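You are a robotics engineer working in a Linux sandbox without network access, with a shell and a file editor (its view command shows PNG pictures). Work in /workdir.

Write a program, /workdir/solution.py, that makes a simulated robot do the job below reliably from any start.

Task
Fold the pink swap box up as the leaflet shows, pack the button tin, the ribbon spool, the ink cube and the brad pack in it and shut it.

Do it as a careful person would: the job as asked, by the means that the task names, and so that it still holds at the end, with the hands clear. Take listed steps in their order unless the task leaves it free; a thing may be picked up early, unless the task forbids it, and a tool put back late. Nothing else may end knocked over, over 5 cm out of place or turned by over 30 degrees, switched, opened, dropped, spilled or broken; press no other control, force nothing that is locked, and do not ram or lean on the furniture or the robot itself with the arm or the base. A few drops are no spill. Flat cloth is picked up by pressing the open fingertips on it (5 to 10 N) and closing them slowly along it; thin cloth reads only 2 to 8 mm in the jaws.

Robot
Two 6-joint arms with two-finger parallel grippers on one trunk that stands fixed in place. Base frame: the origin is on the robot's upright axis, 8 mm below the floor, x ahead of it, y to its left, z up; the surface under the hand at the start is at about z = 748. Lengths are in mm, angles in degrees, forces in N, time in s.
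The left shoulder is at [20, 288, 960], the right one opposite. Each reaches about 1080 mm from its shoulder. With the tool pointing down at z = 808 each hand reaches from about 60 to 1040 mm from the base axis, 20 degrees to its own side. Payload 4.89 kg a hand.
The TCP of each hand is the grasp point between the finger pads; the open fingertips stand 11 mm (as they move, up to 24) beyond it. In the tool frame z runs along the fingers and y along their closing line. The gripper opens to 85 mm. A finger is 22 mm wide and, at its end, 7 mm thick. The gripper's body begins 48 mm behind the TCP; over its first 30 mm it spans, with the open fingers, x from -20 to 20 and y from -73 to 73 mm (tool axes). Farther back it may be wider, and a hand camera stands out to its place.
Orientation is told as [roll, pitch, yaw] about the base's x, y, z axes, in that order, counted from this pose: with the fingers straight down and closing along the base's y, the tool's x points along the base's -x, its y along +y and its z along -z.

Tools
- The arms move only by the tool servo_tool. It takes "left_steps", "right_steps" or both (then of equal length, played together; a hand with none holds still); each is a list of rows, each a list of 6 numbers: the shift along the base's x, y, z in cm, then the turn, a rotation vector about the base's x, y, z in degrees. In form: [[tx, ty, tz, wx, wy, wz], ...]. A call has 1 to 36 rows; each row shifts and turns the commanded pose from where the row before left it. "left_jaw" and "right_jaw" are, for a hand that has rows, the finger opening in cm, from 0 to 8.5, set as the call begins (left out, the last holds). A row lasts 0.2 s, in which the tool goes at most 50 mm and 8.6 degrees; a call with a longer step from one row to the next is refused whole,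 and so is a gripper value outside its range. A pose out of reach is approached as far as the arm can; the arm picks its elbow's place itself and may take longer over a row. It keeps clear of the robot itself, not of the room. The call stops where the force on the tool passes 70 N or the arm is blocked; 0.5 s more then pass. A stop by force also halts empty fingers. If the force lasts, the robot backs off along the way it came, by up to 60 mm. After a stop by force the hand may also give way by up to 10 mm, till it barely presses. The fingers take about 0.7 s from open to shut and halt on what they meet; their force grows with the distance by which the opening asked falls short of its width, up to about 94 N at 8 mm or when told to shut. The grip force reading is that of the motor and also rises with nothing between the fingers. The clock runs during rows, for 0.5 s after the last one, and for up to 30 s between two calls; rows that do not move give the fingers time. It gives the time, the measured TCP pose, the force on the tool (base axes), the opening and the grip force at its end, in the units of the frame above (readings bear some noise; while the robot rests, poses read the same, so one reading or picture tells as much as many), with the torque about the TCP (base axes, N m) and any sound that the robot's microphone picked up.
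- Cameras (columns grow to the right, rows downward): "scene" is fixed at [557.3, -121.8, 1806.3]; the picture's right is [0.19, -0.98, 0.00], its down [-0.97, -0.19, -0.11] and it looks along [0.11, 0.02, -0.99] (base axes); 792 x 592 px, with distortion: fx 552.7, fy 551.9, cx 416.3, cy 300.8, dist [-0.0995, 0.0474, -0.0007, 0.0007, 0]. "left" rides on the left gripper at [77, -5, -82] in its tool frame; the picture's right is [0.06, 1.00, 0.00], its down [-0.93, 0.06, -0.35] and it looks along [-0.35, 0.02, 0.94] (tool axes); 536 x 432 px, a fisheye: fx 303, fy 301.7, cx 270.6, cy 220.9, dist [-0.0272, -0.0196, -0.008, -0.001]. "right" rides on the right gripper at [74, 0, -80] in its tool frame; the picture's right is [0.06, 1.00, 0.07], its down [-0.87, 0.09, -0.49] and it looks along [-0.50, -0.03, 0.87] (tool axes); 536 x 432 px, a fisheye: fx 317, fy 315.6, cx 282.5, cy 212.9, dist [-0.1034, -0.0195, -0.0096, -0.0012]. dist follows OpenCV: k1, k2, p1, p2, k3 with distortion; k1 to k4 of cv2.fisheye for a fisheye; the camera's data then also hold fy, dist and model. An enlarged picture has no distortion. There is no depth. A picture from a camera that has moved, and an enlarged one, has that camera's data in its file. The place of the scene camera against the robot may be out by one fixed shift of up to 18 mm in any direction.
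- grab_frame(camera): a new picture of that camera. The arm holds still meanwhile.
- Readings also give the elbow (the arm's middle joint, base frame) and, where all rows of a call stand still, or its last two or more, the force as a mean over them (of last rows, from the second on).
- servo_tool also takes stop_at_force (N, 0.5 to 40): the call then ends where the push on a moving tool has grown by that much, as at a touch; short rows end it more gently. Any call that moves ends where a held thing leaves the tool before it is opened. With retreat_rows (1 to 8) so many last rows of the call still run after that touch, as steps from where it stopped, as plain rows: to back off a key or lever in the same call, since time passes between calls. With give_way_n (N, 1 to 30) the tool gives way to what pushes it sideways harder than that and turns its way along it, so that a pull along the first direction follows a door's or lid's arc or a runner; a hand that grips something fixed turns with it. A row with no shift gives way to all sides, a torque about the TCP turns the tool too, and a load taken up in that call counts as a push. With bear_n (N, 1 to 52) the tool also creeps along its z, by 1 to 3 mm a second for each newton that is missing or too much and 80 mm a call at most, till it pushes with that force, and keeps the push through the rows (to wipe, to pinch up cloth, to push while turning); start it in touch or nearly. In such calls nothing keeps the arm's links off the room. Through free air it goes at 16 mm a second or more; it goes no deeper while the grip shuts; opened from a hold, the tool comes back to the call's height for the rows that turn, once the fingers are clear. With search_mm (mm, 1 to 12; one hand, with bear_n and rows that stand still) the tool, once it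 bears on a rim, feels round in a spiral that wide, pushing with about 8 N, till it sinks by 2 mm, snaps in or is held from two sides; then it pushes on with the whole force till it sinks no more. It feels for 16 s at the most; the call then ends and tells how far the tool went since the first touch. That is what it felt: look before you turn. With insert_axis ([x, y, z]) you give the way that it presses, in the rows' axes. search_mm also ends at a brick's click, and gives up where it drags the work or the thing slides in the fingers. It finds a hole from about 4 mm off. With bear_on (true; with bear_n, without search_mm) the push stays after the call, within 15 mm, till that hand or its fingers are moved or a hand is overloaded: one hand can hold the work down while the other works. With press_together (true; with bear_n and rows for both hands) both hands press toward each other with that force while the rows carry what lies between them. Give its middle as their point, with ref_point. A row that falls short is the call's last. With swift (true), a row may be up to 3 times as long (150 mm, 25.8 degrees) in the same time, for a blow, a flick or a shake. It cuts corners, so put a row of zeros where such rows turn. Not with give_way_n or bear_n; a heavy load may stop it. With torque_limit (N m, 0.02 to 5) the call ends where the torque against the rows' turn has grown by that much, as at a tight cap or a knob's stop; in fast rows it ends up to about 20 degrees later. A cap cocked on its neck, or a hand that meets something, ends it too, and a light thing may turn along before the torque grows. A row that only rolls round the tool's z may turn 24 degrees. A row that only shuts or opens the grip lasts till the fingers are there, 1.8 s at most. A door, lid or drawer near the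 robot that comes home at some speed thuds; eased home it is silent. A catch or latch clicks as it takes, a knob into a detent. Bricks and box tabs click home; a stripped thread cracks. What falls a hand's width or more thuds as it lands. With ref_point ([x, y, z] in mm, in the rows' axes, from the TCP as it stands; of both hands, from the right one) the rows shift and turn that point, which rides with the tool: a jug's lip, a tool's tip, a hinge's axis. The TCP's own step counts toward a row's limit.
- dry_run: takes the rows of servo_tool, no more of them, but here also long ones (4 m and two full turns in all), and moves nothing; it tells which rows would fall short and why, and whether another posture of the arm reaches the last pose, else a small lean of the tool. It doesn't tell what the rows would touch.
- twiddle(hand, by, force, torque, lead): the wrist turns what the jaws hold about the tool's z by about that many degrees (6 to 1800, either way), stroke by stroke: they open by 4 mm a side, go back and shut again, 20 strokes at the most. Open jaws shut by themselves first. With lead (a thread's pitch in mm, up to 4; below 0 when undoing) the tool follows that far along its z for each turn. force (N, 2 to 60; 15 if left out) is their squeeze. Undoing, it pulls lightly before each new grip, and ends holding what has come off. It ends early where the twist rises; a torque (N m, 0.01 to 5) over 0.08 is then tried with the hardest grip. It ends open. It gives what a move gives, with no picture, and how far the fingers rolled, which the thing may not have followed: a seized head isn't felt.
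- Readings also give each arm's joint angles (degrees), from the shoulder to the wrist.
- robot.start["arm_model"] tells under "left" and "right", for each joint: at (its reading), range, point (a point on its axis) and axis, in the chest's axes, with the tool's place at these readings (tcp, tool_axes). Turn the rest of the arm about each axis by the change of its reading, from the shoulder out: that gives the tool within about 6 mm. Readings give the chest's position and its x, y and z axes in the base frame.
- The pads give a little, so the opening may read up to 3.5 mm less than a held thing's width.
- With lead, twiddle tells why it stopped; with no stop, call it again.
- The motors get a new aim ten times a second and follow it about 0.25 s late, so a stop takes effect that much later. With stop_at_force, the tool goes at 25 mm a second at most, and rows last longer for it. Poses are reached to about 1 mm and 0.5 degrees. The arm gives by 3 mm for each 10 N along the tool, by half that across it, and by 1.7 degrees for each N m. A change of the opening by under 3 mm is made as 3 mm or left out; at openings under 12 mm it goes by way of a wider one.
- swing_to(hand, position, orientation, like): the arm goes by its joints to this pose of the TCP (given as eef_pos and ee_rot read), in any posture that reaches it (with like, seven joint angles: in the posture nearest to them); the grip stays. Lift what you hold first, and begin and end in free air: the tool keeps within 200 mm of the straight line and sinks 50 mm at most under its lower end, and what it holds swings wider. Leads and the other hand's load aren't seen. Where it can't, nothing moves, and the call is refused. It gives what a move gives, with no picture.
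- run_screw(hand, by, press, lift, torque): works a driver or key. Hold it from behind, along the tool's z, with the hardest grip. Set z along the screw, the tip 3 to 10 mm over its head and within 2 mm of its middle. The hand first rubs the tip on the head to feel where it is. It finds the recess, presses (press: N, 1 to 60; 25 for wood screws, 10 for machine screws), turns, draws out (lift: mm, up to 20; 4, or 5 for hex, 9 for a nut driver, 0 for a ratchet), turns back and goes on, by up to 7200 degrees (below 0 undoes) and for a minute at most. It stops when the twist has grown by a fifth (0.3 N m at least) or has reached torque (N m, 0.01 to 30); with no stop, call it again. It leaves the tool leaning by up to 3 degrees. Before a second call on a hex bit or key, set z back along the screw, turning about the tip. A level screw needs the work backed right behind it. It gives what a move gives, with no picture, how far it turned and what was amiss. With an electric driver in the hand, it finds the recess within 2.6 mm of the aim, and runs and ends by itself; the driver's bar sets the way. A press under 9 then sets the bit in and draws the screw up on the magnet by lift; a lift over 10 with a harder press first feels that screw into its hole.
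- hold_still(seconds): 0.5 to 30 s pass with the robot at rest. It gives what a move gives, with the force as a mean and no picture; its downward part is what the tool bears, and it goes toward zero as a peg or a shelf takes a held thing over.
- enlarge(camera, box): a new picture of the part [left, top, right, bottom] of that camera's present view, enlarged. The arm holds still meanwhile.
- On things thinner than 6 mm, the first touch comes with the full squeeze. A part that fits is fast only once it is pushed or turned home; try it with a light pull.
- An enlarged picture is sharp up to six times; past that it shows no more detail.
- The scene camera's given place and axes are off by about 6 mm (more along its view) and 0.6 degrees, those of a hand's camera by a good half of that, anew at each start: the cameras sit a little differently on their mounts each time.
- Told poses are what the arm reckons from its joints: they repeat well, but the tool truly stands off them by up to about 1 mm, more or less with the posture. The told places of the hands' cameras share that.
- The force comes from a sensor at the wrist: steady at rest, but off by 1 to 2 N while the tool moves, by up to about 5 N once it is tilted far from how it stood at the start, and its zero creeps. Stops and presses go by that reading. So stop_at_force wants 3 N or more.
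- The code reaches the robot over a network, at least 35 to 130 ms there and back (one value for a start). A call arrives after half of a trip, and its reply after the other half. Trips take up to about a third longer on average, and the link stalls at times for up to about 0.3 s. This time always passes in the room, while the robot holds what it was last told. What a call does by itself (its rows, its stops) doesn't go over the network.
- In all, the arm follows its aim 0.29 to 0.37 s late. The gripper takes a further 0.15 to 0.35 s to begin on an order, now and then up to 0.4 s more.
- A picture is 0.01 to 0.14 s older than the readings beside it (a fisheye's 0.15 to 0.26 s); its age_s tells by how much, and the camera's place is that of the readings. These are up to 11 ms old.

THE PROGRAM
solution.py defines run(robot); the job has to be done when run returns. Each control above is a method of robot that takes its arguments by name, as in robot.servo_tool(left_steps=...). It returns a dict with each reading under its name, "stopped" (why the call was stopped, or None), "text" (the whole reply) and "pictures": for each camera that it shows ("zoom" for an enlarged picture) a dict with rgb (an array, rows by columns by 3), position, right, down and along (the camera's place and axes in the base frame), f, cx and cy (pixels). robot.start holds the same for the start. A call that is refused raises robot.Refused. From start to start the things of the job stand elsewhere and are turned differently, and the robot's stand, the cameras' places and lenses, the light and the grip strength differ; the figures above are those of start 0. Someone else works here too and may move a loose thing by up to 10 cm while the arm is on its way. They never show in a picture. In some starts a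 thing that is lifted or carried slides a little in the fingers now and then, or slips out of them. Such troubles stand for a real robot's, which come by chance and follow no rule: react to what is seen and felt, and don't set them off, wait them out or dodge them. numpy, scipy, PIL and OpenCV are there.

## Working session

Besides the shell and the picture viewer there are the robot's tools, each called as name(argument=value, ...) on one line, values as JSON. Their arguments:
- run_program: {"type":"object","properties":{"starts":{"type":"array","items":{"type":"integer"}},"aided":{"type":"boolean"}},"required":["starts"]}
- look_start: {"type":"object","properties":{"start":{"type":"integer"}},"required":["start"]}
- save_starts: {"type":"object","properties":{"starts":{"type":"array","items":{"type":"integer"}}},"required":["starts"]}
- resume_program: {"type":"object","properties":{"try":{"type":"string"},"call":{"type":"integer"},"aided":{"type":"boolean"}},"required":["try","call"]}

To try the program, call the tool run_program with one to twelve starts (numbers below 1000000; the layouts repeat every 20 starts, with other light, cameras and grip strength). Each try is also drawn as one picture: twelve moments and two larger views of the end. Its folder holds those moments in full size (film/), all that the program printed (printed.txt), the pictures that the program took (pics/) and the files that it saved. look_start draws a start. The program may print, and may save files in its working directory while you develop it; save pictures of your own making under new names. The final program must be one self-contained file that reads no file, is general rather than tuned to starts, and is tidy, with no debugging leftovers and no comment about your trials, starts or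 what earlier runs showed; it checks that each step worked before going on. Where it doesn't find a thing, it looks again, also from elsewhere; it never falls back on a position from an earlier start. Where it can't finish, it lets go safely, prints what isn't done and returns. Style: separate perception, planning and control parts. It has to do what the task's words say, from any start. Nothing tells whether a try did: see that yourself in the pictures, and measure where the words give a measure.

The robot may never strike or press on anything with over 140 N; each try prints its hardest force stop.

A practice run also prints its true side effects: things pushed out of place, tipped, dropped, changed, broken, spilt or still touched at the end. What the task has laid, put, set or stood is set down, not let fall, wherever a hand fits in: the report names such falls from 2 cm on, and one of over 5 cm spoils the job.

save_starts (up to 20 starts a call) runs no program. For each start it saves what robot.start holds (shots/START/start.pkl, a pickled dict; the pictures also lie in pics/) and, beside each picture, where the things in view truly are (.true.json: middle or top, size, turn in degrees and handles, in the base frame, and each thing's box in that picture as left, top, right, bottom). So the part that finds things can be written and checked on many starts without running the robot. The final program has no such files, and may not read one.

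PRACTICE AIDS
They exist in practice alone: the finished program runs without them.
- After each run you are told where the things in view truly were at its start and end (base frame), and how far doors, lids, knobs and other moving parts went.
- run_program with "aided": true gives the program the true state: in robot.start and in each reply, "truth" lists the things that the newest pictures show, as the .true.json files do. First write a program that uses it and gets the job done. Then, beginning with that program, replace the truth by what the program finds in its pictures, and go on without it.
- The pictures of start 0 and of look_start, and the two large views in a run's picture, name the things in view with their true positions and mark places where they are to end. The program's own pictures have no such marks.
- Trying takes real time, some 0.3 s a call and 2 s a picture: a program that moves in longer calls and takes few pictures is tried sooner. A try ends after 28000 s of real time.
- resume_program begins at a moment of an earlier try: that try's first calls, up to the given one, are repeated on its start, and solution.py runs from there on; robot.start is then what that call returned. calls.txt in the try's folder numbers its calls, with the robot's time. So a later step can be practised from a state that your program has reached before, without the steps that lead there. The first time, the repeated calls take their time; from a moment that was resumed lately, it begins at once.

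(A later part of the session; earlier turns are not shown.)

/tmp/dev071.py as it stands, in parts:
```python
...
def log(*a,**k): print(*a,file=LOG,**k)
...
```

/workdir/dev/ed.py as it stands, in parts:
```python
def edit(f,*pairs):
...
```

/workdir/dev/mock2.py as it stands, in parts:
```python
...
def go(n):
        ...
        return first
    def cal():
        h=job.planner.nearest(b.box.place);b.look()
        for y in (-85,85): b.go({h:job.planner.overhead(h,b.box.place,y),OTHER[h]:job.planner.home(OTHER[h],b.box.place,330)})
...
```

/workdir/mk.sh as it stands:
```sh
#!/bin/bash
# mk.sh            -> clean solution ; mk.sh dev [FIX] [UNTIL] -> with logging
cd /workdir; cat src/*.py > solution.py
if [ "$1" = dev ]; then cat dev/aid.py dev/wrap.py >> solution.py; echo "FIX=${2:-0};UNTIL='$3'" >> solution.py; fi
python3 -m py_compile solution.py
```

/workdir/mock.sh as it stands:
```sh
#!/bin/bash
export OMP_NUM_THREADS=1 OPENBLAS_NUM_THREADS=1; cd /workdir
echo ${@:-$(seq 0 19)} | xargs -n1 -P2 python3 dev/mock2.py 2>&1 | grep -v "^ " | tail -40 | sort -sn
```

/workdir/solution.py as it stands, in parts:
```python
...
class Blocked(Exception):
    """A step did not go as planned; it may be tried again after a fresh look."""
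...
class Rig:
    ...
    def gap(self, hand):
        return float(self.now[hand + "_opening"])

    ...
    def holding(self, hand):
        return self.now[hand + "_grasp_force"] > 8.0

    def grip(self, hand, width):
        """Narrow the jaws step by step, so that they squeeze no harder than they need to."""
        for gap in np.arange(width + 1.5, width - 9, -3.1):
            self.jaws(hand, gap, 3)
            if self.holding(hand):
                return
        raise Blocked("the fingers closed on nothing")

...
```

```bash
cd /workdir && cat src/00* src/22*; sed -n '/^def slot/,$p' src/30*; ls dev; ls | head -50
```

```text
"""Fold the pink swap box as its leaflet shows, pack the four supplies in it and shut it.

Parts: geometry, models (box and arms), perception, planning, control, and the job itself.
Lengths are in mm, angles in degrees, forces in N. A pose is a 4 x 4 matrix in the base frame.
"""
import contextlib
import functools
import itertools
import re
from collections import namedtuple

import cv2
import numpy as np
from scipy import ndimage
from scipy.spatial import cKDTree
from scipy.spatial.transform import Rotation


class Trouble(Exception):
    """The job cannot go on."""


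class Blocked(Exception):
    """A step did not go as planned; it may be tried again after a fresh look."""


# ======================================================================================
# Geometry
# ======================================================================================

X, Y, Z = np.eye(3)
DOWN = np.diag([-1.0, 1.0, -1.0, 1.0])


def unit(vector):
    vector = np.asarray(vector, float)
    return vector / np.maximum(np.linalg.norm(vector, axis=-1, keepdims=True), 1e-9)


def cos(degrees):
    return np.cos(np.radians(degrees))


def sin(degrees):
    return np.sin(np.radians(degrees))


def atan2(y, x):
    return np.degrees(np.arctan2(y, x))


def wrap(degrees):
    return (degrees + 180) % 360 - 180


def shift(x=0.0, y=0.0, z=0.0):
    pose = np.eye(4)
    pose[:3, 3] = x, y, z
    return pose


def turn(axis, degrees=1.0):
    pose = np.eye(4)
    pose[:3, :3] = cv2.Rodrigues(np.radians(degrees) * np.asarray(axis, float))[0]
    return pose


def tilt(degrees, toward=0.0):
    """The turn that makes the z axis lean toward a bearing in the xy plane."""
    return turn([-sin(toward), cos(toward), 0], degrees)


def carry(pose, points):
    return np.asarray(points, float) @ pose[:3, :3].T + pose[:3, 3]


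def inverse(pose):
    return np.linalg.inv(pose)


def difference(start, end):
    """The shift and the rotation vector that lead from one pose to another."""
    spin = Rotation.from_matrix(end[:3, :3] @ start[:3, :3].T).as_rotvec(degrees=True)
    return end[:3, 3] - start[:3, 3], spin


def steps(first, last, stride):
    """Even steps from first to last, both included, none longer than stride."""
    return np.linspace(first, last, max(2, int(np.ceil(abs(last - first) / stride)) + 1))


def circle(radius):
    bearings = np.arange(0, 360, 15)[:, None]
    return radius * (cos(bearings) * X + sin(bearings) * Y)


def along_outline(corners, stride):
    """Points round a closed polygon."""
    corners = np.asarray(corners, float)
    sides = zip(corners, np.roll(corners, -1, axis=0))
    return np.vstack([np.linspace(a, b, int(np.linalg.norm(b - a) / stride) + 1, endpoint=False)
                      for a, b in sides])


def outside(corners, points):
    """How far points lie outside a convex, anticlockwise polygon; below 0 within it."""
    runs = unit(np.roll(corners, -1, axis=0) - corners)
    outward = np.stack([runs[:, 1], -runs[:, 0]], axis=1)
    return (points[..., :2] @ outward.T - (corners * outward).sum(axis=1)).max(axis=-1)


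# ======================================================================================
# Perception: the supplies, their board and the leaflet
# ======================================================================================
# A tint is a chroma less that of the card in the same camera, which cancels the colour cast.

Kind = namedtuple("Kind", "tint cover round width length")
Item = namedtuple("Item", "name place yaw")
ITEM_HEIGHT, BOARD = 19.5, 6.0
STAND_FRONT = 180.0
SUPPLIES = {
    "button tin": Kind((-0.27, -0.14), 0.65, True, 46.0, 46.0),
    "ribbon spool": Kind((0.50, -0.22), 0.25, True, 42.0, 42.0),
    "ink cube": Kind((0.14, 0.62), 0.5, False, 34.5, 34.5),
    "brad pack": Kind((-0.80, -0.45), 0.5, False, 34.0, 52.0),
}
OTHER_TINTS = (0.0, 0.0), (0.22, 0.04), (-0.14, -0.27), (-0.15, -0.45), (0.05, -0.35)


def colour_masks(tints):
    """For each supply, where its tint is the nearest of all known ones."""
    known = np.array([kind.tint for kind in SUPPLIES.values()] + list(OTHER_TINTS), np.float32)
    nearest = ((tints[..., None, :] - known) ** 2).sum(axis=-1).argmin(axis=-1)
    return {name: nearest == index for index, name in enumerate(SUPPLIES)}


def roundness(rgb, diameter, cell):
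    """How well edges on all sides of each cell make up a circle of about this size."""
    dx, dy = np.gradient(blur(np.log(rgb + 6), 1.0 / cell), cell, axis=(0, 1))
    power = (dx * dx + dy * dy).sum(axis=-1) + 0.04 ** 2
    straight, skew = (dx * dx - dy * dy).sum(axis=-1) / power, (2 * dx * dy).sum(axis=-1) / power
    x, y, _ = np.moveaxis(level_grid(np.zeros(3), 30, cell), -1, 0)
    bearing, best = atan2(y, x), 0.0
    for radius in diameter * np.array([0.37, 0.41, 0.45, 0.49, 0.53]):
        arcs = [np.exp(-0.5 * ((np.hypot(x, y) - radius) / 1.1) ** 2) * (cos(bearing - middle) > 0.8)
                for middle in range(0, 360, 45)]
        parts = np.array([correlate(straight, arc * cos(2 * bearing) / arc.sum())
                          + correlate(skew, arc * sin(2 * bearing) / arc.sum()) for arc in arcs])
        best = np.maximum(best, parts.mean(axis=0) - parts.std(axis=0))
    return best


def find_item(view, name, centre, half):
    """Look for a supply whose foot is about level with the centre; None if it isn't seen."""
    kind, cell = SUPPLIES[name], 1.0 if half < 200 else 1.5
    rise = ITEM_HEIGHT * Z * (1.0 if kind.round else 0.5)
    grid = level_grid(centre + rise, half + 30, cell)
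    coloured = colour_masks(blur(view.sample(view.chroma, grid), 1.0) - view.pink)[name]
    seen = view.shows(grid) & (grid[..., 0] > STAND_FRONT)
    seen = ndimage.minimum_filter(seen, int(kind.length / cell), mode="constant")
    share = ndimage.uniform_filter(coloured.astype(np.float32), int(0.75 * kind.width / cell)) * seen
    if kind.round:
        score = roundness(view.sample(view.rgb, grid), kind.width, cell) * (share > kind.cover)
        return Item(name, grid[peak(score)] - rise, 0.0) if score.max() > 0.3 else None
    if share.max() < kind.cover:
        return None
    patch = ndimage.binary_opening(coloured, iterations=2)
    patch &= np.linalg.norm(grid - grid[peak(share)], axis=-1) < 0.9 * kind.length
    middle, (length, width), yaw = cv2.minAreaRect(grid[patch][:, :2].astype(np.float32))
    return Item(name, np.array([*middle, centre[2]]), yaw + 90 * (width > length))


def item_points(item):
    """Points round a supply's top edge."""
    kind = SUPPLIES[item.name]
    square = along_outline([(1, 1, 0), (-1, 1, 0), (-1, -1, 0), (1, -1, 0)], 0.3)
    rim = (circle(1.0) if kind.round else square) * (kind.length / 2, kind.width / 2, 0)
    return carry(shift(*item.place) @ turn(Z, item.yaw), rim + ITEM_HEIGHT * Z)


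def hull(points):
    """The convex outline of points on the table, anticlockwise."""
    return cv2.convexHull(np.ascontiguousarray(points[:, :2], np.float32))[:, 0].astype(float)


def ground_under(view, box, spots, reach=65.0):
    """The outline of the plain surface on which some spots are seen."""
    grid = level_grid((*spots.mean(axis=0)[:2], box.place[2]), 330, 3.0)
    around = carry(box.pose, circle(1.0) * (220, 320, 0) + 70 * Y)
    wood = np.median(view.sample(view.rgb, around)[view.shows(around)], axis=0)
    rgb, seen, away = blur(view.sample(view.rgb, grid), 1.0), view.shows(grid), outside(hull(spots), grid)
    looks = np.dstack([chroma(rgb), 0.15 * np.log(rgb[..., 1] + 6)])
    near = looks[seen & (away < 8)]
    if len(near) < 50:
        return hull(spots)
    ground = np.median(near[near[:, 2] > np.median(near[:, 2])], axis=0)
    table = np.append(chroma(wood), 0.15 * np.log(wood[1] + 6))
    like = np.linalg.norm(looks - ground, axis=-1) < 0.8 * np.linalg.norm(looks - table, axis=-1)
    like = ndimage.binary_closing(like & seen & (away < reach), iterations=2)
    parts = ndimage.label(ndimage.binary_opening(like, iterations=3) | (away < 8))[0]
    return hull(grid[parts == parts[peak(-away)]])


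def drawings(view, box, level):
    """The pink patches that have pale paper all round them, each as points on the table's plane."""
    grid = level_grid(box.place[:3], 660, 3.0)
    card = cKDTree(view.cast(box.points(), box.place[2]))
    pinkness = view.sample(view.pinkness, grid) * view.shows(grid)
    light = view.sample(view.rgb, grid)[..., 1]
    parts = ndimage.label(ndimage.binary_opening(ndimage.binary_closing(pinkness > level)))[0]
    areas = np.bincount(parts.ravel())
    for label in np.flatnonzero((areas > 140) & (areas < 1660)):
        patch = parts == label
        ring = ndimage.binary_dilation(patch, iterations=5) & ~ndimage.binary_dilation(patch, iterations=2)
        on_paper = np.median(pinkness[ring]) < 0.38 and np.median(light[ring]) > 1.25 * np.median(light[patch])
        if on_paper and card.query(grid[patch].mean(axis=0))[0] > 20:
            yield grid[patch]


def find_leaflet(view, box):
    """The outline of the leaflet's lower part, found by its flock of drawings; None if it isn't seen."""
    for level in (0.7, 0.45):
        patches = list(drawings(view, box, level))
        middles = np.reshape([patch.mean(axis=0) for patch in patches], (-1, 3))
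        linked = np.linalg.matrix_power(np.linalg.norm(middles - middles[:, None], axis=-1) < 175, 6)
        flock = max((np.vstack(list(itertools.compress(patches, row))) for row in linked), key=len, default=[])
        if len(flock) > 850:
            return ground_under(view, box, flock)
    return None


def find_board(view, box, items):
    spots = np.vstack([item_points(item) for item in items])
    middle = np.mean([item.place for item in items], axis=0)
    return hull(np.vstack([ground_under(view, box, spots), (middle + circle(90.0))[:, :2]]))


def find_table(view, box, outlines):
    """The outline of the table between the things on it; the flat box may overhang its edge."""
    grid = level_grid(box.place[:3], 600, 4.0)
    depth = -outside(hull(np.vstack([*outlines, box.points()[:, :2]])), grid)
    sure = depth > 48
    slope = np.gradient(np.log(blur(view.sample(view.rgb, grid), 2.0) + 6), axis=(0, 1))
    plain = (np.hypot(*slope).max(axis=-1) < 0.02) & (view.sample(view.pinkness, grid) < 0.6)
    parts = ndimage.label(ndimage.binary_opening(plain & view.shows(grid), iterations=3))[0]
    top = np.isin(parts, np.flatnonzero(np.bincount(parts[sure])[1:] > 60) + 1)
    return hull(grid[(depth > 0) & (outside(hull(grid[top | sure]), grid) < 8)])


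def slot(box, name):
    """Where a supply is to stand in the box, clear of the wings and the flap."""
    side, row = SLOTS[name]
    return box.pose @ shift(side * (52 - SUPPLIES[name].width / 2), row, CARD)


def grips(box, item):
    """Pairs of poses in which to take a supply and to set it down in its slot."""
    kind = SUPPLIES[item.name]
    turns = range(0, 360, 30 if kind.round else 90 if kind.width == kind.length else 180)
    for cant, lean, yaw, facing in itertools.product((0, 10, -10), (0, 13, -13, 26, -26), turns, (90, 270)):
        grip = touch(np.eye(4), (0, 0, 3.5 + HALF_WIDTH * abs(sin(lean))), tilt(lean), gap=kind.width)
        take = shift(*item.place) @ turn(Z, item.yaw + yaw) @ turn(X, cant) @ grip
        yield above(take, 30 * abs(sin(cant))), slot(box, item.name) @ turn(Z, facing) @ grip


aid.py
blank.png
ed.py
ev.py
ev2.py
ev3.py
exp.py
lay.py
layouts.png
leaf.png
lib0.py
m.png
main1.py
mock.py
mock2.py
mont.py
off.py
ops0.py
ops1.py
plan_view.py
r.png
rect0.py
res.py
scenes.pkl
scenes0.png
scenes12.png
scenes18.png
scenes6.png
scenesB.png
t1.py
t2.py
t3.py
t_all.py
t_lid.py
t_shut.py
t_table.py
tr.py
v.py
wrap.py
x_lock.py
x_shut.py
x_tuck.py
__pycache__
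dev
last.sh
mk.sh
mock.sh
p.sh
pics
q.sh
rs.sh
runs
shots
solution.py
src
start0
```

```bash
cd /workdir && sed -i 's/def cal():/def cal(*a):/' dev/mock2.py; d=runs/071_start55; grep -v '^ *$' $d/log.txt | sed 's/  */ /g;s/\[ /[/g' | awk '/^#pack/,0' | cut -c1-700 | head -60; cat $d/printed.txt | head
```

```text
The box is folded, packed and shut.
```

```bash
cd /workdir && cat dev/wrap.py; cat dev/res.py; ls runs/073*; cat runs/073_start55/log.txt | cut -c1-600 | head -40
```

```text
LOG=open('log.txt','w',buffering=1);_run=run;STATE={'truth':{},'n':0}
def log(*a,**k): print(*a,file=LOG,**k)
def dump(kind,views,**k):
    STATE['n']+=1
    vs=[dict(camera=v.camera,picture=dict(v.picture,rgb=cv2.imencode('.png',v.picture['rgb'])[1]),balls=v.balls,pink=STATE['job'].bench.eyes.colours[v.camera].copy()) for v in views]
    pickle.dump(dict(views=vs,mounts={c:m.copy() for c,m in views[0].mounts.items()},truth=dict(STATE['truth']),**k),open('%03d_%s.pkl'%(STATE['n'],kind),'wb'))
class Spy:
    def __init__(s,r): s.r=r;s.start=r.start;s.Refused=r.Refused;s.calls=0
    def __getattr__(s,n):
        def f(**a):
            r=getattr(s.r,n)(**a);s.calls+=1
            if n in('servo_tool','hold_still'): STATE['truth']={}
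            STATE['truth'].update({t['name']:t for t in r.get('truth',[])})
            if r.get('stopped') and not 'stop_at_force' in a or 'out of reach' in r['text']: log('\n  STOP@%d'%s.calls,r['stopped'],[l for l in r['text'].splitlines() if 'reach' in l])
            return r
        return f
def fshow(b,t=None):
    old=STATE.get('folds',{});STATE['folds']=dict(b.folds);err={n:v-t.seen[n] for n,v in b.folds.items() if t and n in t.seen and abs(v-t.seen[n])>3.5}
    return ' '.join('%s=%.0f'%(SHORT[n],v)+('(%+.0f)'%err[n] if n in err else '') for n,v in b.folds.items() if abs(v-old.get(n,0))>1.5 or n in err)
def tbox(b): return true_box(list(STATE['truth'].values()),None,b) if STATE['truth'] else None
_track=track_box
def track_box(box,views,scans=(),settled=()):
    dump('look',views,place=box.place,folds=box.folds,scans=scans,settled=settled);f=_track(box,views,scans,settled);t=tbox(box)
    log('\n  L%d'%STATE['n'],f and ('moved %s'%(f.place-box.place).round()[[0,1,3]] if abs(f.place-box.place).max()>4 else '')+(' err %s'%wrap(f.place-t.place) if t and abs(wrap(f.place-t.place)).max()>2 else ''),f and '%.2f'%agreement(f,views),f and fshow(f,t))
    if FIX and t and (not f or max([abs(f.folds[n]-v) for n,v in t.seen.items() if n not in FRONT[1:]]+[0])>4):
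        log('  FIX');f=(f or t).folded(t.seen)
    return f
_find=find_item
def find_item(view,name,centre,half):
    dump('item',[view],name=name,centre=centre,half=half);i=_find(view,name,centre,half);t=STATE['truth'].get(name)
    log(' I%d'%STATE['n'],name[:3],i and (np.r_[(i.place-t['centre'])[:2],(i.yaw-t['yaw']+45)%90-45][:3-SUPPLIES[name].round] if t else i.place[:2]),end='');return i
def spy(cls,name,after):
    f=getattr(cls,name)
    def g(s,*a,**k):
        try: r=f(s,*a,**k)
        except Blocked as e: after(s,'!',*a);raise
        after(s,r,*a);return r
    setattr(cls,name,g)
spy(Rig,'feel',lambda s,r,h,way,un,p:log(' feel %.1fmm %.1fN'%(r@way if not isinstance(r,str) else 0,(un-s.force(h))@way),end=''))
spy(Rig,'tow',lambda s,r,h,w,f:log(' tow %.1fmm %.0fN'%((s.aims[h]-w[-1])[2,3],s.force(h)[2]),end=''))
spy(Rig,'press',lambda s,r,h,p,d:log(' press %s %.0fN'%(h[0],s.force(h)[2]),end=''))
spy(Rig,'lower',lambda s,r,h,p,f:log(' lower',r,'%.1fmm'%(s.pose(h)-p)[2,3],end=''))
spy(Rig,'holding',lambda s,r,h:log(' g%.1f/%.0fN'%(s.gap(h),s.now[h+'_grasp_force']),end=''))
_agr=agreement
def agreement(*a): STATE['agr']=_agr(*a);return STATE['agr']
spy(Bench,'glance',lambda s,r,h:log(' gl',r if isinstance(r,str) else '%.1f'%np.linalg.norm((r@s.box.pose-s.box.pose)[:2,3]),'%.2f'%STATE['agr'],end=''))
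spy(Planner,'roomier',lambda s,r,*a:len(a)>1 and r.any() and log(' room',r[:2],end=''))
spy(Planner,'spin',lambda s,r,n,b,h,p:log(' spin',h[0],SHORT[n],'%.0f'%r[0],r[2],r[1][:2] if r[1].any() else '',end=''))
def _follow(s,r,h,route,*n):
    t=tbox(STATE['job'].box);log(' %s:%s'%(h[0],'+'.join(n)),(STATE['job'].box.pose[:3,:3].T@s.force(h)).round().astype(int),show(t,'fw wt iw' if 'rock' in route else 'bw l f lbe rbe').split(']')[1] if t and n and 'put' not in route else '',s.heard[STATE.get('h',0):].replace('heard',''),end='');STATE['h']=len(s.heard)
spy(Rig,'follow',_follow)
_f2=Rig.follow
def _split(s,h,route,*n):
    for part in ([n[:2],n[2:3],n[3:]] if 'swing' in n else [n]): _f2(s,h,route,*part)
Rig.follow=_split
def _wait(s,r,t):
    b=STATE['job'].box;t=tbox(b);log(' dwell',*['%.0fN'%np.linalg.norm(s.force(h)) for h in HANDS],*['%s=%.0f'%(SHORT[n],v) for n,v in (t.seen if t else {}).items() if abs(v-b.folds[n])>3],end='')
spy(Rig,'wait',_wait)
_attempt=Job.attempt
def attempt(s,step):
    STATE['job']=s
    def st(k):
        nm=getattr(step,'func',step).__name__;log('\n#',nm,*getattr(step,'args',()),k or '','t=%.0f c%d'%(s.rig.now['t'],s.rig.robot.calls),s.rig.heard[STATE.get('h',0):],end='');STATE['h']=len(s.rig.heard)
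        if not k:
            e=s.bench.eyes;pickle.dump(dict(place=s.box.place,folds=s.box.folds,settled=s.bench.settled,sides=s.sides,leaflet=s.bench.leaflet,items=[tuple(i) for i in s.bench.items.values()],mounts=e.mounts,pinks=e.colours,first={c:dict(v.picture,rgb=v.picture['rgb'].shape) for c,v in e.first.items()},poses=e.first_poses,outlines=s.planner.outlines,ground=s.planner.ground,step=STATE.setdefault('step',0)),open('state_%d.pkl'%s.rig.robot.calls,'wb'));STATE['step']+=1
        if nm==UNTIL: raise Trouble('enough')
        try: return step(k)
        except Blocked as e: log(' BLOCKED',e);raise
    return _attempt(s,st)
Job.attempt=attempt
def run(robot):
    t=time.time()
    try: _run(Spy(robot))
    except Exception:
        import traceback;print(traceback.format_exc()[-900:])
    log('\nreal',time.time()-t)
import base64
def resume(robot):
    S=pickle.loads(base64.b64decode(SAVED));patch_start(robot)
    robot.start['pictures']={c:dict(p,rgb=np.zeros(p['rgb'],'uint8')) for c,p in S['first'].items()}
    job=STATE['job']=Job(Spy(robot));b=job.bench;e=b.eyes;STATE['step']=S['step']
    e.mounts.update(S['mounts']);e.colours={c:p if p.ndim==2 else np.array([p,p-PINKWARD/12]) for c,p in S['pinks'].items()};e.first_poses=S['poses'];b.box=Box(*S['place']).folded(S['folds']);b.leaflet=S['leaflet'];b.items={i[0]:Item(*i) for i in S['items']}
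    b.board=S['outlines'][-1][0];job.planner.furnish(b.box,b.leaflet,b.board,S['ground']);job.unsure=[];b.settled=S.get('settled',set(TRAY) if S['step']>10 else set());job.sides=S.get('sides',SIDES)
    job.todo=list(job.steps())[S['step']:];return job
def verbose(keys):
    def after(s,r,*a):
        b=STATE['job'].box;t=tbox(b);log('\n   c%d'%s.robot.calls,*['%s%s F%s g%.0f/%.0f'%(h[0],carry(inverse(b.pose)@s.pose(h),(0,0,fingertip(s.gap(h)))).round().astype(int),(b.pose[:3,:3].T@s.force(h)).round().astype(int),s.gap(h),s.now[h+'_grasp_force']) for h in a[0]],t and show(t,keys).split(']')[1],s.heard,end='')
    spy(Rig,'play',after)
def run(robot):
    try: main(resume(robot))
    except Exception:
        import traceback;log(traceback.format_exc()[-700:])
001_item.pkl
calls.txt
film
film.png
g0.jpg
g1.jpg
g2.jpg
g3.jpg
g4.jpg
g5.jpg
g6.jpg
log.txt
pics
printed.txt
solution.py
 I1 but [-3.2  0.9] lower False 1.0mm g47.2/0N g46.0/51N[[  -0.5   -0.9    0.   692.8]
 [  -0.9    0.5    0.  -285.1]
 [   0.     0.    -1.   767.7]
 [   0.     0.     0.     1. ]]

 0 [ 692.6 -285.2  768.9] 46.0 51.2 [ 0.2 -0.5  2.5] ([693.0, -284.0, 753.0], [46.0, 46.0, 19.0], 0) None

  STOP@9 stopped in row 1 (right hand): the held thing left the tool; the commanded pose is now the measured one []

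 1 [ 692.5 -285.1  773.3] 46.4 15.6 [-0.3 -0.7  0.5] ([693.0, -284.0, 753.0], [46.0, 46.0, 19.0], 0) None

 2 [ 692.3 -284.8  779.2] 46.4 15.2 [ 0.2 -0.2  0.2] ([693.0, -284.0, 759.0], [46.0, 46.0, 19.0], 1) None

 3 [ 693.1 -284.6  788.2] 46.4 16.0 [ 0.1 -0.5 -0.2] ([693.0, -284.0, 768.0], [46.0, 46.0, 19.0], 1) None

 4 [ 692.3 -284.8  797.4] 46.4 15.8 [ 0.4 -0.3 -0.3] ([693.0, -284.0, 777.0], [46.0, 46.0, 19.0], 0) None

 5 [ 692.5 -284.7  813.2] 46.4 16.0 [ 0.5 -0.1  0.2] ([693.0, -284.0, 793.0], [46.0, 46.0, 19.0], 0) None

 6 [ 692.1 -284.6  827.6] 46.4 15.9 [ 0.2  0.2 -0.4] ([693.0, -284.0, 807.0], [46.0, 46.0, 19.0], 0) None
```

```bash
cd /workdir && for s in 55 52 54; do d=runs/071_start$s; echo == $s; grep -v '^ *$' $d/log.txt | sed 's/  */ /g;s/\[ /[/g' | awk '/^# pack/,/^# shut/' | cut -c1-500 | head -50; done; cat runs/073_start55/calls.txt | cut -c1-250 | tail -18
```

```text
== 55
# pack button tin t=509 c252 I23 but [-3.2 1.9] lower False -0.2mm g47.2/0N g45.6/51N
 STOP@260 stopped in row 3 (right hand): the held thing left the tool; the commanded pose is now the measured one []
 gl 1.4 0.77 g44.4/0N BLOCKED the thing slipped out of the fingers
 L24 0.91 
# pack button tin 1 t=531 c269 I25 but [-1.2 0.9] I26 but [-3.2 0.9] lower False 0.5mm g47.2/0N g46.0/52N
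 STOP@279 stopped in row 2 (right hand): the held thing left the tool; the commanded pose is now the measured one []
 gl 1.5 0.76 g44.8/0N BLOCKED the thing slipped out of the fingers
 L27 0.90 
# pack button tin 2 t=556 c288 I28 but [-0.2 1.9] I29 but [-2.2 1.9] lower False -0.1mm g48.0/0N g46.0/52N
 STOP@298 stopped in row 3 (right hand): the held thing left the tool; the commanded pose is now the measured one []
 gl 1.2 0.75 g44.4/0N BLOCKED the thing slipped out of the fingers
 L30 0.91 
# pack button tin 3 t=581 c307 I31 but [-1.2 1.9] I32 but [-3.2 1.9] lower False 0.7mm g47.2/0N g46.0/36N
 STOP@317 stopped in row 3 (right hand): the held thing left the tool; the commanded pose is now the measured one []
 gl 1.3 0.79 g44.4/0N BLOCKED the thing slipped out of the fingers
 L33 0.91 
# pack button tin 4 t=605 c326 I34 but [-1.2 1.9] I35 but [-3.2 1.9] lower False -0.1mm g47.2/0N g46.0/5N g46.0/28N gl 1.6 0.75 g46.0/28N lower True 4.8mm r:leave [0 0 0] I36 but [-4. 0.3]
# pack ribbon spool t=632 c345 I37 rib [-0.9 -0.1] lower False -0.2mm g43.2/0N g41.6/3N g41.2/26N gl 0.9 0.80 g41.2/26N lower True 5.1mm r:leave [1 0 0] I38 rib [-2.3 -0.5]
# pack ink cube t=657 c362 I39 ink [-0.4 2.8 1.2] lower False -0.1mm g36.0/0N g34.0/3N g34.0/28N gl 0.2 0.79 g34.0/28N lower True 4.8mm r:leave [0 0 0] I40 ink [0.2 1.5 0.4]
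# pack brad pack t=680 c379 I41 bra [1.2 -0.8 -0.7] lower False 0.0mm g35.2/0N g34.0/7N g33.6/26N gl 1.1 0.77 g33.6/26N lower True 5.4mm r:leave [0 -1 0] I42 bra [-0.1 -2.5 0.4]
# shut t=705 c396 
== 52
# pack button tin t=512 c270 I24 but [-2.8 0.1] lower False 0.9mm g47.2/0N g46.1/35N
 STOP@278 stopped in row 4 (right hand): the held thing left the tool; the commanded pose is now the measured one []
 gl 1.2 0.84 g44.5/0N BLOCKED the thing slipped out of the fingers
 L25 err [2. -0.3 0.6 -0. ] 0.90 wt=90(-4)
# pack button tin 1 t=537 c287 I26 but [2.2 0.1] I27 but [-1.8 0.1] lower False -0.5mm g47.2/0N g46.4/20N gl 1.2 0.86 g46.4/20N lower True 13.1mm r:leave [0 0 0] I28 but [-1.3 0.8]
# pack ribbon spool t=564 c305 I29 rib [-0.1 -0.2] lower False 0.2mm g43.2/1N g43.2/22N gl 0.4 0.75 g43.2/22N lower True 5.4mm r:leave [0 0 -1] I30 rib [0.1 -1.1]
# pack ink cube t=586 c321 I31 ink [2.9 1.7 -0.4] lower False -0.4mm g36.5/0N g34.7/20N gl 0.3 0.85 g34.7/20N lower True 5.0mm r:leave [0 0 0] I32 ink [2.6 1.4 0.4]
# pack brad pack t=609 c337 I33 bra [0.6 0.5 0.1] lower False 0.2mm g36.0/0N g32.8/0N g32.0/20N gl 0.2 0.84 g32.0/19N lower True 5.7mm r:leave [0 0 0] I34 bra [1.5 1.2 -0.6]
# shut t=635 c354 
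== 54
# pack button tin t=510 c274 I25 but [2.8 1.8] lower False 0.5mm g47.9/0N g44.9/0N g43.6/19N gl 1.7 0.91 g43.6/19N lower True 13.0mm r:leave [0 1 0] I26 but [-0.3 0.9]
# pack ribbon spool t=534 c291 I27 rib [0.8 -0.9] lower False 0.3mm g43.2/0N g41.6/7N g41.6/34N gl 1.5 0.86 g41.6/34N lower True 4.9mm r:leave [0 0 -1] I28 rib [0.9 -0.3]
# pack ink cube t=561 c308 I29 ink [3.4 0.4 -0.6] lower False 1.2mm g36.3/0N g33.3/0N g30.4/0N g26.4/0N BLOCKED the fingers closed on nothing
 L30 0.94 
# pack ink cube 1 t=581 c323 I31 ink None I32 ink [2.7 -1.2 0.6] I33 ink [2.3 -1.9 -0.3] lower False -0.3mm g36.0/0N g35.6/22N gl 0.7 0.85 g35.6/21N lower True 12.4mm r:leave [1 1 0] I34 ink [0.7 -1.5 -0. ]
# pack brad pack t=605 c341 I35 bra [0.9 -2.3 -0.1] lower False 0.4mm g35.3/0N g33.3/3N g32.7/21N
 STOP@350 stopped in row 5 (right hand): the held thing left the tool; the commanded pose is now the measured one []
 gl 0.3 0.89 g28.7/0N BLOCKED the thing slipped out of the fingers
 L36 0.94 
# pack brad pack 1 t=628 c359 I37 bra None I38 bra [1.8 -0.5 0. ] I39 bra [-1.1 0.8 0.3] lower False -0.0mm g36.0/0N g33.3/1N g32.7/26N gl 1.2 0.91 g32.7/26N lower True 12.4mm r:leave [0 1 0] I40 bra [2.8 1.6 -0.5]
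# shut t=655 c378 
256 514.7 s servo_tool
257 516.6 s servo_tool
258 518.2 s servo_tool
259 519.7 s servo_tool
260 519.8 s grab_frame
261 520.6 s servo_tool
262 521.5 s servo_tool
263 521.5 s grab_frame
264 523.1 s servo_tool
265 523.1 s grab_frame
266 524.1 s servo_tool
267 524.1 s grab_frame
268 525.7 s servo_tool
269 525.8 s grab_frame
270 527.3 s servo_tool
271 527.4 s grab_frame
272 528.9 s servo_tool
273 529.0 s grab_frame
```

```bash
cd /workdir && python3 - <<'E'
import re,glob
W={'button':46,'ribbon':42,'ink':34.5,'brad':34}
rows=[]
for f in sorted(glob.glob('runs/0[5-7]*/log.txt')):
    t=re.sub(r' +',' ',open(f).read())
    for s in t.split('\n#')[1:]:
        if not s.startswith(' pack'): continue
        m=re.search(r'lower False \S+((?: g[\d.]+/\d+N)+)',s)
        if not m: continue
        g=re.findall(r'g([\d.]+)/(\d+)N',m[1]);n=s.split()[1];cmd=W[n]+1.5-3.1*(len(g)-1)
        low=re.search(r'lower (True|False) (\S+)mm [lr]:leave',s)
        rows.append((round(float(g[-1][0])-cmd,1),int(g[-1][1]),n[:3],f.split('/')[1].replace('start',''),'SLIP' if 'slipped' in s else 'left' if 'left the tool' in s else '',low and low[2]))
for r in sorted(rows): print(*r,end=' | ')
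E
```

```text
-0.3 0 ink 071_54  None | -0.3 0 rib 062_36 left 5.7 | 1.2 51 but 071_55 SLIP None | 1.6 36 but 071_55 SLIP None | 1.6 52 but 071_55 SLIP None | 1.6 52 but 071_55 SLIP None | 1.7 35 but 071_52 SLIP None | 1.8 20 ink 071_52  5.0 | 1.8 22 ink 062_36  5.7 | 1.8 24 ink 071_53  5.3 | 1.8 27 rib 071_50  5.6 | 1.9 16 ink 071_42  4.8 | 2.0 11 bra 071_43  5.6 | 2.0 17 rib 061_28  5.6 | 2.0 20 but 071_52  13.1 | 2.1 18 ink 071_50  5.4 | 2.2 13 but 062_29  4.9 | 2.3 19 but 071_54  13.0 | 2.4 16 but 051_34  13.0 | 2.4 17 ink 051_34  12.3 | 2.4 22 rib 071_53  4.9 | 2.5 17 ink 061_57  5.5 | 2.6 17 bra 062_29  5.3 | 2.6 24 bra 062_45  5.4 | 2.7 10 bra 052_25  5.1 | 2.7 20 bra 071_52  5.7 | 2.7 20 rib 062_39  5.1 | 2.7 22 ink 071_54  12.4 | 2.7 25 rib 062_45  4.7 | 2.8 8 bra 061_28  11.8 | 2.8 17 rib 061_57  5.5 | 2.8 22 rib 071_52  5.4 | 2.9 20 rib 071_51  13.7 | 2.9 23 bra 062_36  5.0 | 2.9 27 ink 071_43  5.5 | 3.0 17 rib 071_42  4.4 | 3.0 19 ink 052_25  5.3 | 3.0 25 bra 071_53  19.2 | 3.0 27 ink 062_45  5.7 | 3.1 12 bra 071_51  6.2 | 3.1 20 but 071_51  4.1 | 3.1 21 ink 062_29  5.4 | 3.1 23 but 062_36  5.5 | 3.2 26 bra 071_26  5.6 | 3.3 19 but 071_42  4.9 | 3.3 20 rib 051_34  12.9 | 3.4 19 but 061_28  5.9 | 3.4 21 bra 071_54 SLIP None | 3.4 26 bra 071_54  12.4 | 3.5 15 bra 051_34  12.1 | 3.5 17 bra 062_39  8.0 | 3.5 18 rib 052_25  5.4 | 3.5 30 but 071_43  4.8 | 3.6 12 bra 061_57  5.9 | 3.6 12 bra 061_58  12.2 | 3.6 12 bra 062_58  11.6 | 3.6 19 ink 071_51  4.7 | 3.6 20 but 062_39  5.0 | 3.7 30 ink 071_26  5.8 | 3.8 37 but 062_45 SLIP None | 3.9 16 ink 061_58  4.4 | 3.9 16 ink 062_58  4.3 | 3.9 20 ink 061_28  5.1 | 3.9 23 ink 062_39  4.4 | 3.9 26 rib 071_55  5.1 | 3.9 30 but 062_26  None | 3.9 31 but 062_26  None | 3.9 31 but 062_26  None | 3.9 31 but 062_26  None | 3.9 31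 but 062_26  None | 4.1 31 rib 062_29  4.9 | 4.1 40 rib 071_43  5.4 | 4.2 16 rib 061_58  4.7 | 4.2 17 rib 062_58  4.9 | 4.2 28 ink 071_55  4.8 | 4.2 40 but 062_45  11.0 | 4.2 42 but 062_45 SLIP None | 4.3 16 but 061_58  4.5 | 4.3 17 but 062_58  4.2 | 4.3 18 but 052_25  5.0 | 4.3 18 but 061_57  14.8 | 4.3 19 bra 071_42  4.3 | 4.3 26 bra 071_55  5.4 | 4.3 28 but 071_26  6.1 | 4.3 29 but 071_53  5.2 | 4.3 34 rib 071_54  4.9 | 4.4 15 but 071_50  6.0 | 4.7 28 but 071_55  4.8 | 4.8 29 rib 071_26  5.8 | 6.0 15 bra 071_50  5.2 | 
```

```bash
cd /workdir && cat dev/ed.py && python3 - <<'E'
exec(open('dev/ed.py').read())
edit('50',("""            if self.holding(hand):
                return
        raise Blocked("the fingers closed""","""            if self.holding(hand) and self.gap(hand) - gap > 2.2:
                return
        raise Blocked("the fingers closed"""))
E
./mk.sh dev && grep -n "gap > 2.2" solution.py && ./mock.sh 1 17
```

```text
def edit(f,*pairs):
    import glob
    f,=glob.glob('/workdir/src/'+f+'*') if '/' not in f else [f]
    s=open(f).read()
    for p in pairs:
        if len(p)==2:
            assert s.count(p[0])==1,(s.count(p[0]),p[0]);s=s.replace(*p)
        else:
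            assert s.count(p[0])==1,(s.count(p[0]),p[0]);i=s.index(p[0]);j=s.index(p[1],i) if p[1] else len(s);s=s[:i]+p[2]+s[j:]
    open(f,'w').write(s)
1678:            if self.holding(hand) and self.gap(hand) - gap > 2.2:
1 l37 l18 r39 l37 l37 l39 l36 l29 r36 r12 l37 l39 S15:39 S-135:35 S60:34 Fr39 BLOCKED(pack the button tin the fingers closed on nothing) | t=366 calls=158 pics=54 cpu=43
17 l35 D[-29 -69] l20 r39 l39 r39 l39 l36 l29 r36 r21 l38 l39 S75:38 S-165:35 S75:34 Fl37 BLOCKED(pack the button tin the fingers closed on nothing) | t=386 calls=165 pics=57 cpu=36
```

```bash
cd /workdir && grep -n "opening\|grasp" dev/mock*.py | cut -c1-260
```

```text
dev/mock.py:21:            if h+'_jaw' in a: assert 0<=a[h+'_jaw']<=8.5;s.r[h+'_opening']=a[h+'_jaw']*10
dev/mock.py:22:        (c,r),(d,q)=[s.rig.arms[h].balls(P[h],s.r[h+'_opening']) for h in S.HANDS]
dev/mock2.py:22:            if h+'_jaw' in a: assert 0<=a[h+'_jaw']<=8.5;s.r[h+'_opening']=a[h+'_jaw']*10
dev/mock2.py:23:        (c,r),(d,q)=B=[s.rig.arms[h].balls(P[h],s.r[h+'_opening']) for h in HANDS]
dev/mock2.py:44:    b.spot=spot;R=job.rig;R.heard='click';R.feel=lambda *a:np.zeros(3);R.holding=lambda h:True;R.gap=lambda h:max(2.9,m.r[h+'_opening'])
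```

run_program(starts=[60,41,44,65,47,48,49,56,77,78,59], aided=true)

```text
start 60: the program ran to its end; ended at 653 s after 350 calls; force stops 0; side effects: none; picture: runs/074_start60/film.png
truly, at the start (base frame, mm): pink swap box middle [647.0, 40.0, 749.0], turned -36.0 degrees; button tin middle [781.0, -318.0, 763.0], turned -160.0 degrees; pink swap box inside top [648.0, 41.0, 751.0], turned -36.0 degrees; ribbon spool middle [644.0, -390.0, 763.0], turned 150.0 degrees; ink cube middle [686.0, -268.0, 763.0], turned -159.0 degrees; brad pack middle [728.0, -400.0, 762.0], turned 73.0 degrees; pink swap box left side middle [553.0, 108.0, 749.0], turned to 0.0 degrees (shut 90.0, open 0.0); pink swap box front wall middle [585.0, -47.0, 749.0], turned to -0.0 degrees (shut 90.0, open 0.0); pink swap box left front ear middle [490.0, 21.0, 749.0], turned to -0.0 degrees (shut 90.0, open 0.0); pink swap box back wall middle [710.0, 126.0, 749.0], turned to -0.0 degrees (shut 90.0, open 0.0); pink swap box left back ear middle [615.0, 194.0, 749.0], turned to 0.0 degrees (shut 90.0, open 0.0); pink swap box wall top middle [568.0, -70.0, 749.0], turned to -0.0 degrees (shut 90.0, open 0.0); pink swap box inner wall middle [552.0, -92.0, 749.0], turned to -0.0 degrees (shut 90.0, open 0.0); pink swap box right side middle [742.0, -28.0, 749.0], turned to 0.0 degrees (shut 90.0, open 0.0); pink swap box right front ear middle [679.0, -115.0, 749.0], turned to -0.0 degrees (shut 90.0, open 0.0); pink swap box right back ear middle [804.0, 58.0, 749.0], turned to 0.0 degrees (shut 90.0, open 0.0)
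truly, at the end (base frame, mm): pink swap box middle [656.0, 44.0, 749.0], turned -37.0 degrees; button tin middle [617.0, 42.0, 761.0], turned -167.0 degrees; pink swap box inside top [657.0, 46.0, 751.0], turned -37.0 degrees; ribbon spool middle [654.0, 94.0, 760.0], turned 143.0 degrees; ink cube middle [665.0, -1.0, 761.0], turned -127.0 degrees; brad pack middle [705.0, 53.0, 759.0], turned 53.0 degrees; pink swap box wall top middle [609.0, -18.0, 799.0], turned to 87.3 degrees (shut 90.0, open 0.0); pink swap box left lid wing middle [592.0, 99.0, 777.0], turned to 97.9 degrees (shut 90.0, open 0.0); pink swap box left side middle [583.0, 100.0, 774.0], turned to 89.9 degrees (shut 90.0, open 0.0); pink swap box front wall middle [607.0, -21.0, 774.0], turned to 89.4 degrees (shut 90.0, open 0.0); pink swap box inner wall middle [611.0, -15.0, 775.0], turned to 91.8 degrees (shut 90.0, open 0.0); pink swap box lid flap middle [614.0, -12.0, 772.0], turned to 85.0 degrees (shut 90.0, open 0.0); pink swap box left front ear middle [559.0, 19.0, 774.0], turned to 89.6 degrees (shut 90.0, open 0.0); pink swap box left back ear middle [653.0, 145.0, 774.0], turned to 89.5 degrees (shut 90.0, open 0.0); pink swap box lid middle [660.0, 50.0, 796.0], turned to 94.7 degrees (shut 90.0, open 0.0); pink swap box back wall middle [706.0, 110.0, 774.0], turned to 87.7 degrees (shut 90.0, open 0.0)
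truly, parts that move: pink swap box left side turns from 90 (shut) to 0 (open) degrees: 0 at the start, 0 to 158.7 on the way, 89.9 at the end; pink swap box front wall turns from 90 (shut) to 0 (open) degrees: -0 at the start, -0 to 90.5 on the way, 89.4 at the end; pink swap box left front ear turns from 90 (shut) to 0 (open) degrees: -0 at the start, -71.6 to 148.2 on the way, 89.6 at the end; pink swap box back wall turns from 90 (shut) to 0 (open) degrees: -0 at the start, -0.1 to 90.5 on the way, 87.7 at the end; pink swap box left back ear turns from 90 (shut) to 0 (open) degrees: 0 at the start, -71.6 to 151.7 on the way, 89.5 at the end; pink swap box wall top turns from 90 (shut) to 0 (open) degrees: -0 at the start, -0 to 98.3 on the way, 87.3 at the end; pink swap box inner wall turns from 90 (shut) to 0 (open) degrees: -0 at the start, -0 to 113.9 on the way, 91.8 at the end; pink swap box right side turns from 90 (shut) to 0 (open) degrees: 0 at the start, 0 to 158.7 on the way, 89.9 at the end
The box is folded, packed and shut.

start 41: the program ran to its end; ended at 667 s after 351 calls; force stops 0; side effects: none; picture: runs/074_start41/film.png
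truly, at the start (base frame, mm): pink swap box middle [570.0, 82.0, 737.0], turned 7.0 degrees; button tin middle [551.0, -240.0, 751.0], turned -163.0 degrees; pink swap box inside top [570.0, 84.0, 738.0], turned 7.0 degrees; ribbon spool middle [431.0, -270.0, 751.0], turned -162.0 degrees; ink cube middle [487.0, -202.0, 751.0], turned -45.0 degrees; brad pack middle [519.0, -313.0, 751.0], turned 20.0 degrees; pink swap box right side middle [686.0, 97.0, 737.0], turned to 0.0 degrees (shut 90.0, open 0.0); pink swap box right front ear middle [699.0, -10.0, 737.0], turned to -0.0 degrees (shut 90.0, open 0.0); pink swap box front wall middle [583.0, -24.0, 737.0], turned to -0.0 degrees (shut 90.0, open 0.0); pink swap box wall top middle [586.0, -52.0, 737.0], turned to -0.0 degrees (shut 90.0, open 0.0); pink swap box right back ear middle [673.0, 202.0, 737.0], turned to 0.0 degrees (shut 90.0, open 0.0); pink swap box back wall middle [557.0, 188.0, 737.0], turned to -0.0 degrees (shut 90.0, open 0.0); pink swap box inner wall middle [590.0, -79.0, 737.0], turned to -0.0 degrees (shut 90.0, open 0.0); pink swap box left side middle [454.0, 68.0, 737.0], turned to 0.0 degrees (shut 90.0, open 0.0); pink swap box left front ear middle [467.0, -38.0, 737.0], turned to -0.0 degrees (shut 90.0, open 0.0); pink swap box left back ear middle [441.0, 174.0, 737.0], turned to 0.0 degrees (shut 90.0, open 0.0)
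truly, at the end (base frame, mm): pink swap box middle [579.0, 81.0, 737.0], turned -56.0 degrees; button tin middle [541.0, 89.0, 748.0], turned 137.0 degrees; pink swap box inside top [580.0, 82.0, 738.0], turned -56.0 degrees; ribbon spool middle [595.0, 130.0, 748.0], turned -157.0 degrees; ink cube middle [575.0, 36.0, 748.0], turned -55.0 degrees; brad pack middle [630.0, 74.0, 748.0], turned 34.0 degrees; pink swap box wall top middle [514.0, 37.0, 787.0], turned to 92.2 degrees (shut 90.0, open 0.0); pink swap box right front ear middle [549.0, -14.0, 762.0], turned to 89.6 degrees (shut 90.0, open 0.0); pink swap box left side middle [527.0, 156.0, 762.0], turned to 91.4 degrees (shut 90.0, open 0.0); pink swap box left lid wing middle [535.0, 153.0, 764.0], turned to 97.8 degrees (shut 90.0, open 0.0); pink swap box front wall middle [511.0, 35.0, 762.0], turned to 89.4 degrees (shut 90.0, open 0.0); pink swap box inner wall middle [517.0, 39.0, 762.0], turned to 87.0 degrees (shut 90.0, open 0.0); pink swap box lid flap middle [521.0, 41.0, 760.0], turned to 85.0 degrees (shut 90.0, open 0.0); pink swap box lid middle [584.0, 85.0, 784.0], turned to 94.7 degrees (shut 90.0, open 0.0); pink swap box left back ear middle [608.0, 177.0, 761.0], turned to 89.5 degrees (shut 90.0, open 0.0); pink swap box right side middle [630.0, 6.0, 762.0], turned to 90.2 degrees (shut 90.0, open 0.0)
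truly, parts that move: pink swap box right side turns from 90 (shut) to 0 (open) degrees: 0 at the start, 0 to 157.8 on the way, 90.2 at the end; pink swap box right front ear turns from 90 (shut) to 0 (open) degrees: -0 at the start, -68.5 to 150.2 on the way, 89.6 at the end; pink swap box front wall turns from 90 (shut) to 0 (open) degrees: -0 at the start, -0 to 90.5 on the way, 89.4 at the end; pink swap box wall top turns from 90 (shut) to 0 (open) degrees: -0 at the start, -0 to 98.6 on the way, 92.2 at the end; pink swap box right back ear turns from 90 (shut) to 0 (open) degrees: 0 at the start, -68.5 to 149.6 on the way, 89.5 at the end; pink swap box back wall turns from 90 (shut) to 0 (open) degrees: -0 at the start, -0.4 to 90.5 on the way, 87.7 at the end; pink swap box inner wall turns from 90 (shut) to 0 (open) degrees: -0 at the start, -0 to 108 on the way, 87 at the end; pink swap box left side turns from 90 (shut) to 0 (open) degrees: 0 at the start, 0 to 158.3 on the way, 91.4 at the end
The box is folded, packed and shut.

start 44: the program ran to its end; ended at 684 s after 367 calls; force stops 0; side effects: none; picture: runs/074_start44/film.png
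truly, at the start (base frame, mm): pink swap box middle [565.0, 141.0, 734.0], turned -13.0 degrees; button tin middle [577.0, -287.0, 748.0], turned 39.0 degrees; pink swap box inside top [566.0, 143.0, 736.0], turned -13.0 degrees; ribbon spool middle [639.0, -171.0, 749.0], turned -131.0 degrees; ink cube middle [648.0, -253.0, 748.0], turned 100.0 degrees; brad pack middle [554.0, -194.0, 748.0], turned -144.0 degrees; pink swap box right side middle [679.0, 114.0, 734.0], turned to 0.0 degrees (shut 90.0, open 0.0); pink swap box right front ear middle [654.0, 10.0, 734.0], turned to -0.0 degrees (shut 90.0, open 0.0); pink swap box right back ear middle [703.0, 218.0, 734.0], turned to 0.0 degrees (shut 90.0, open 0.0); supplies board middle [603.0, -240.0, 736.0], turned 19.0 degrees; pink swap box front wall middle [541.0, 37.0, 734.0], turned to -0.0 degrees (shut 90.0, open 0.0); pink swap box wall top middle [534.0, 9.0, 734.0], turned to -0.0 degrees (shut 90.0, open 0.0); pink swap box back wall middle [590.0, 245.0, 734.0], turned to -0.0 degrees (shut 90.0, open 0.0); pink swap box inner wall middle [528.0, -18.0, 734.0], turned to -0.0 degrees (shut 90.0, open 0.0); pink swap box left side middle [452.0, 168.0, 734.0], turned to 0.0 degrees (shut 90.0, open 0.0); pink swap box right lid wing middle [717.0, 323.0, 734.0], turned to 0.0 degrees (shut 90.0, open 0.0)
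truly, at the end (base frame, mm): pink swap box middle [579.0, 153.0, 734.0], turned -47.0 degrees; button tin middle [539.0, 154.0, 745.0], turned 115.0 degrees; pink swap box inside top [580.0, 154.0, 736.0], turned -47.0 degrees; ribbon spool middle [583.0, 200.0, 746.0], turned -118.0 degrees; ink cube middle [581.0, 108.0, 745.0], turned 133.0 degrees; brad pack middle [628.0, 151.0, 745.0], turned -137.0 degrees; pink swap box wall top middle [521.0, 99.0, 784.0], turned to 93.9 degrees (shut 90.0, open 0.0); pink swap box left side middle [516.0, 220.0, 759.0], turned to 90.7 degrees (shut 90.0, open 0.0); pink swap box left lid wing middle [524.0, 218.0, 762.0], turned to 96.4 degrees (shut 90.0, open 0.0); pink swap box right front ear middle [564.0, 54.0, 759.0], turned to 89.6 degrees (shut 90.0, open 0.0); pink swap box front wall middle [519.0, 97.0, 759.0], turned to 89.5 degrees (shut 90.0, open 0.0); pink swap box inner wall middle [524.0, 102.0, 759.0], turned to 85.3 degrees (shut 90.0, open 0.0); pink swap box lid flap middle [528.0, 105.0, 758.0], turned to 85.2 degrees (shut 90.0, open 0.0); pink swap box left back ear middle [593.0, 253.0, 759.0], turned to 89.6 degrees (shut 90.0, open 0.0); pink swap box lid middle [584.0, 158.0, 781.0], turned to 94.5 degrees (shut 90.0, open 0.0); pink swap box right lid wing middle [640.0, 95.0, 762.0], turned to 98.2 degrees (shut 90.0, open 0.0)
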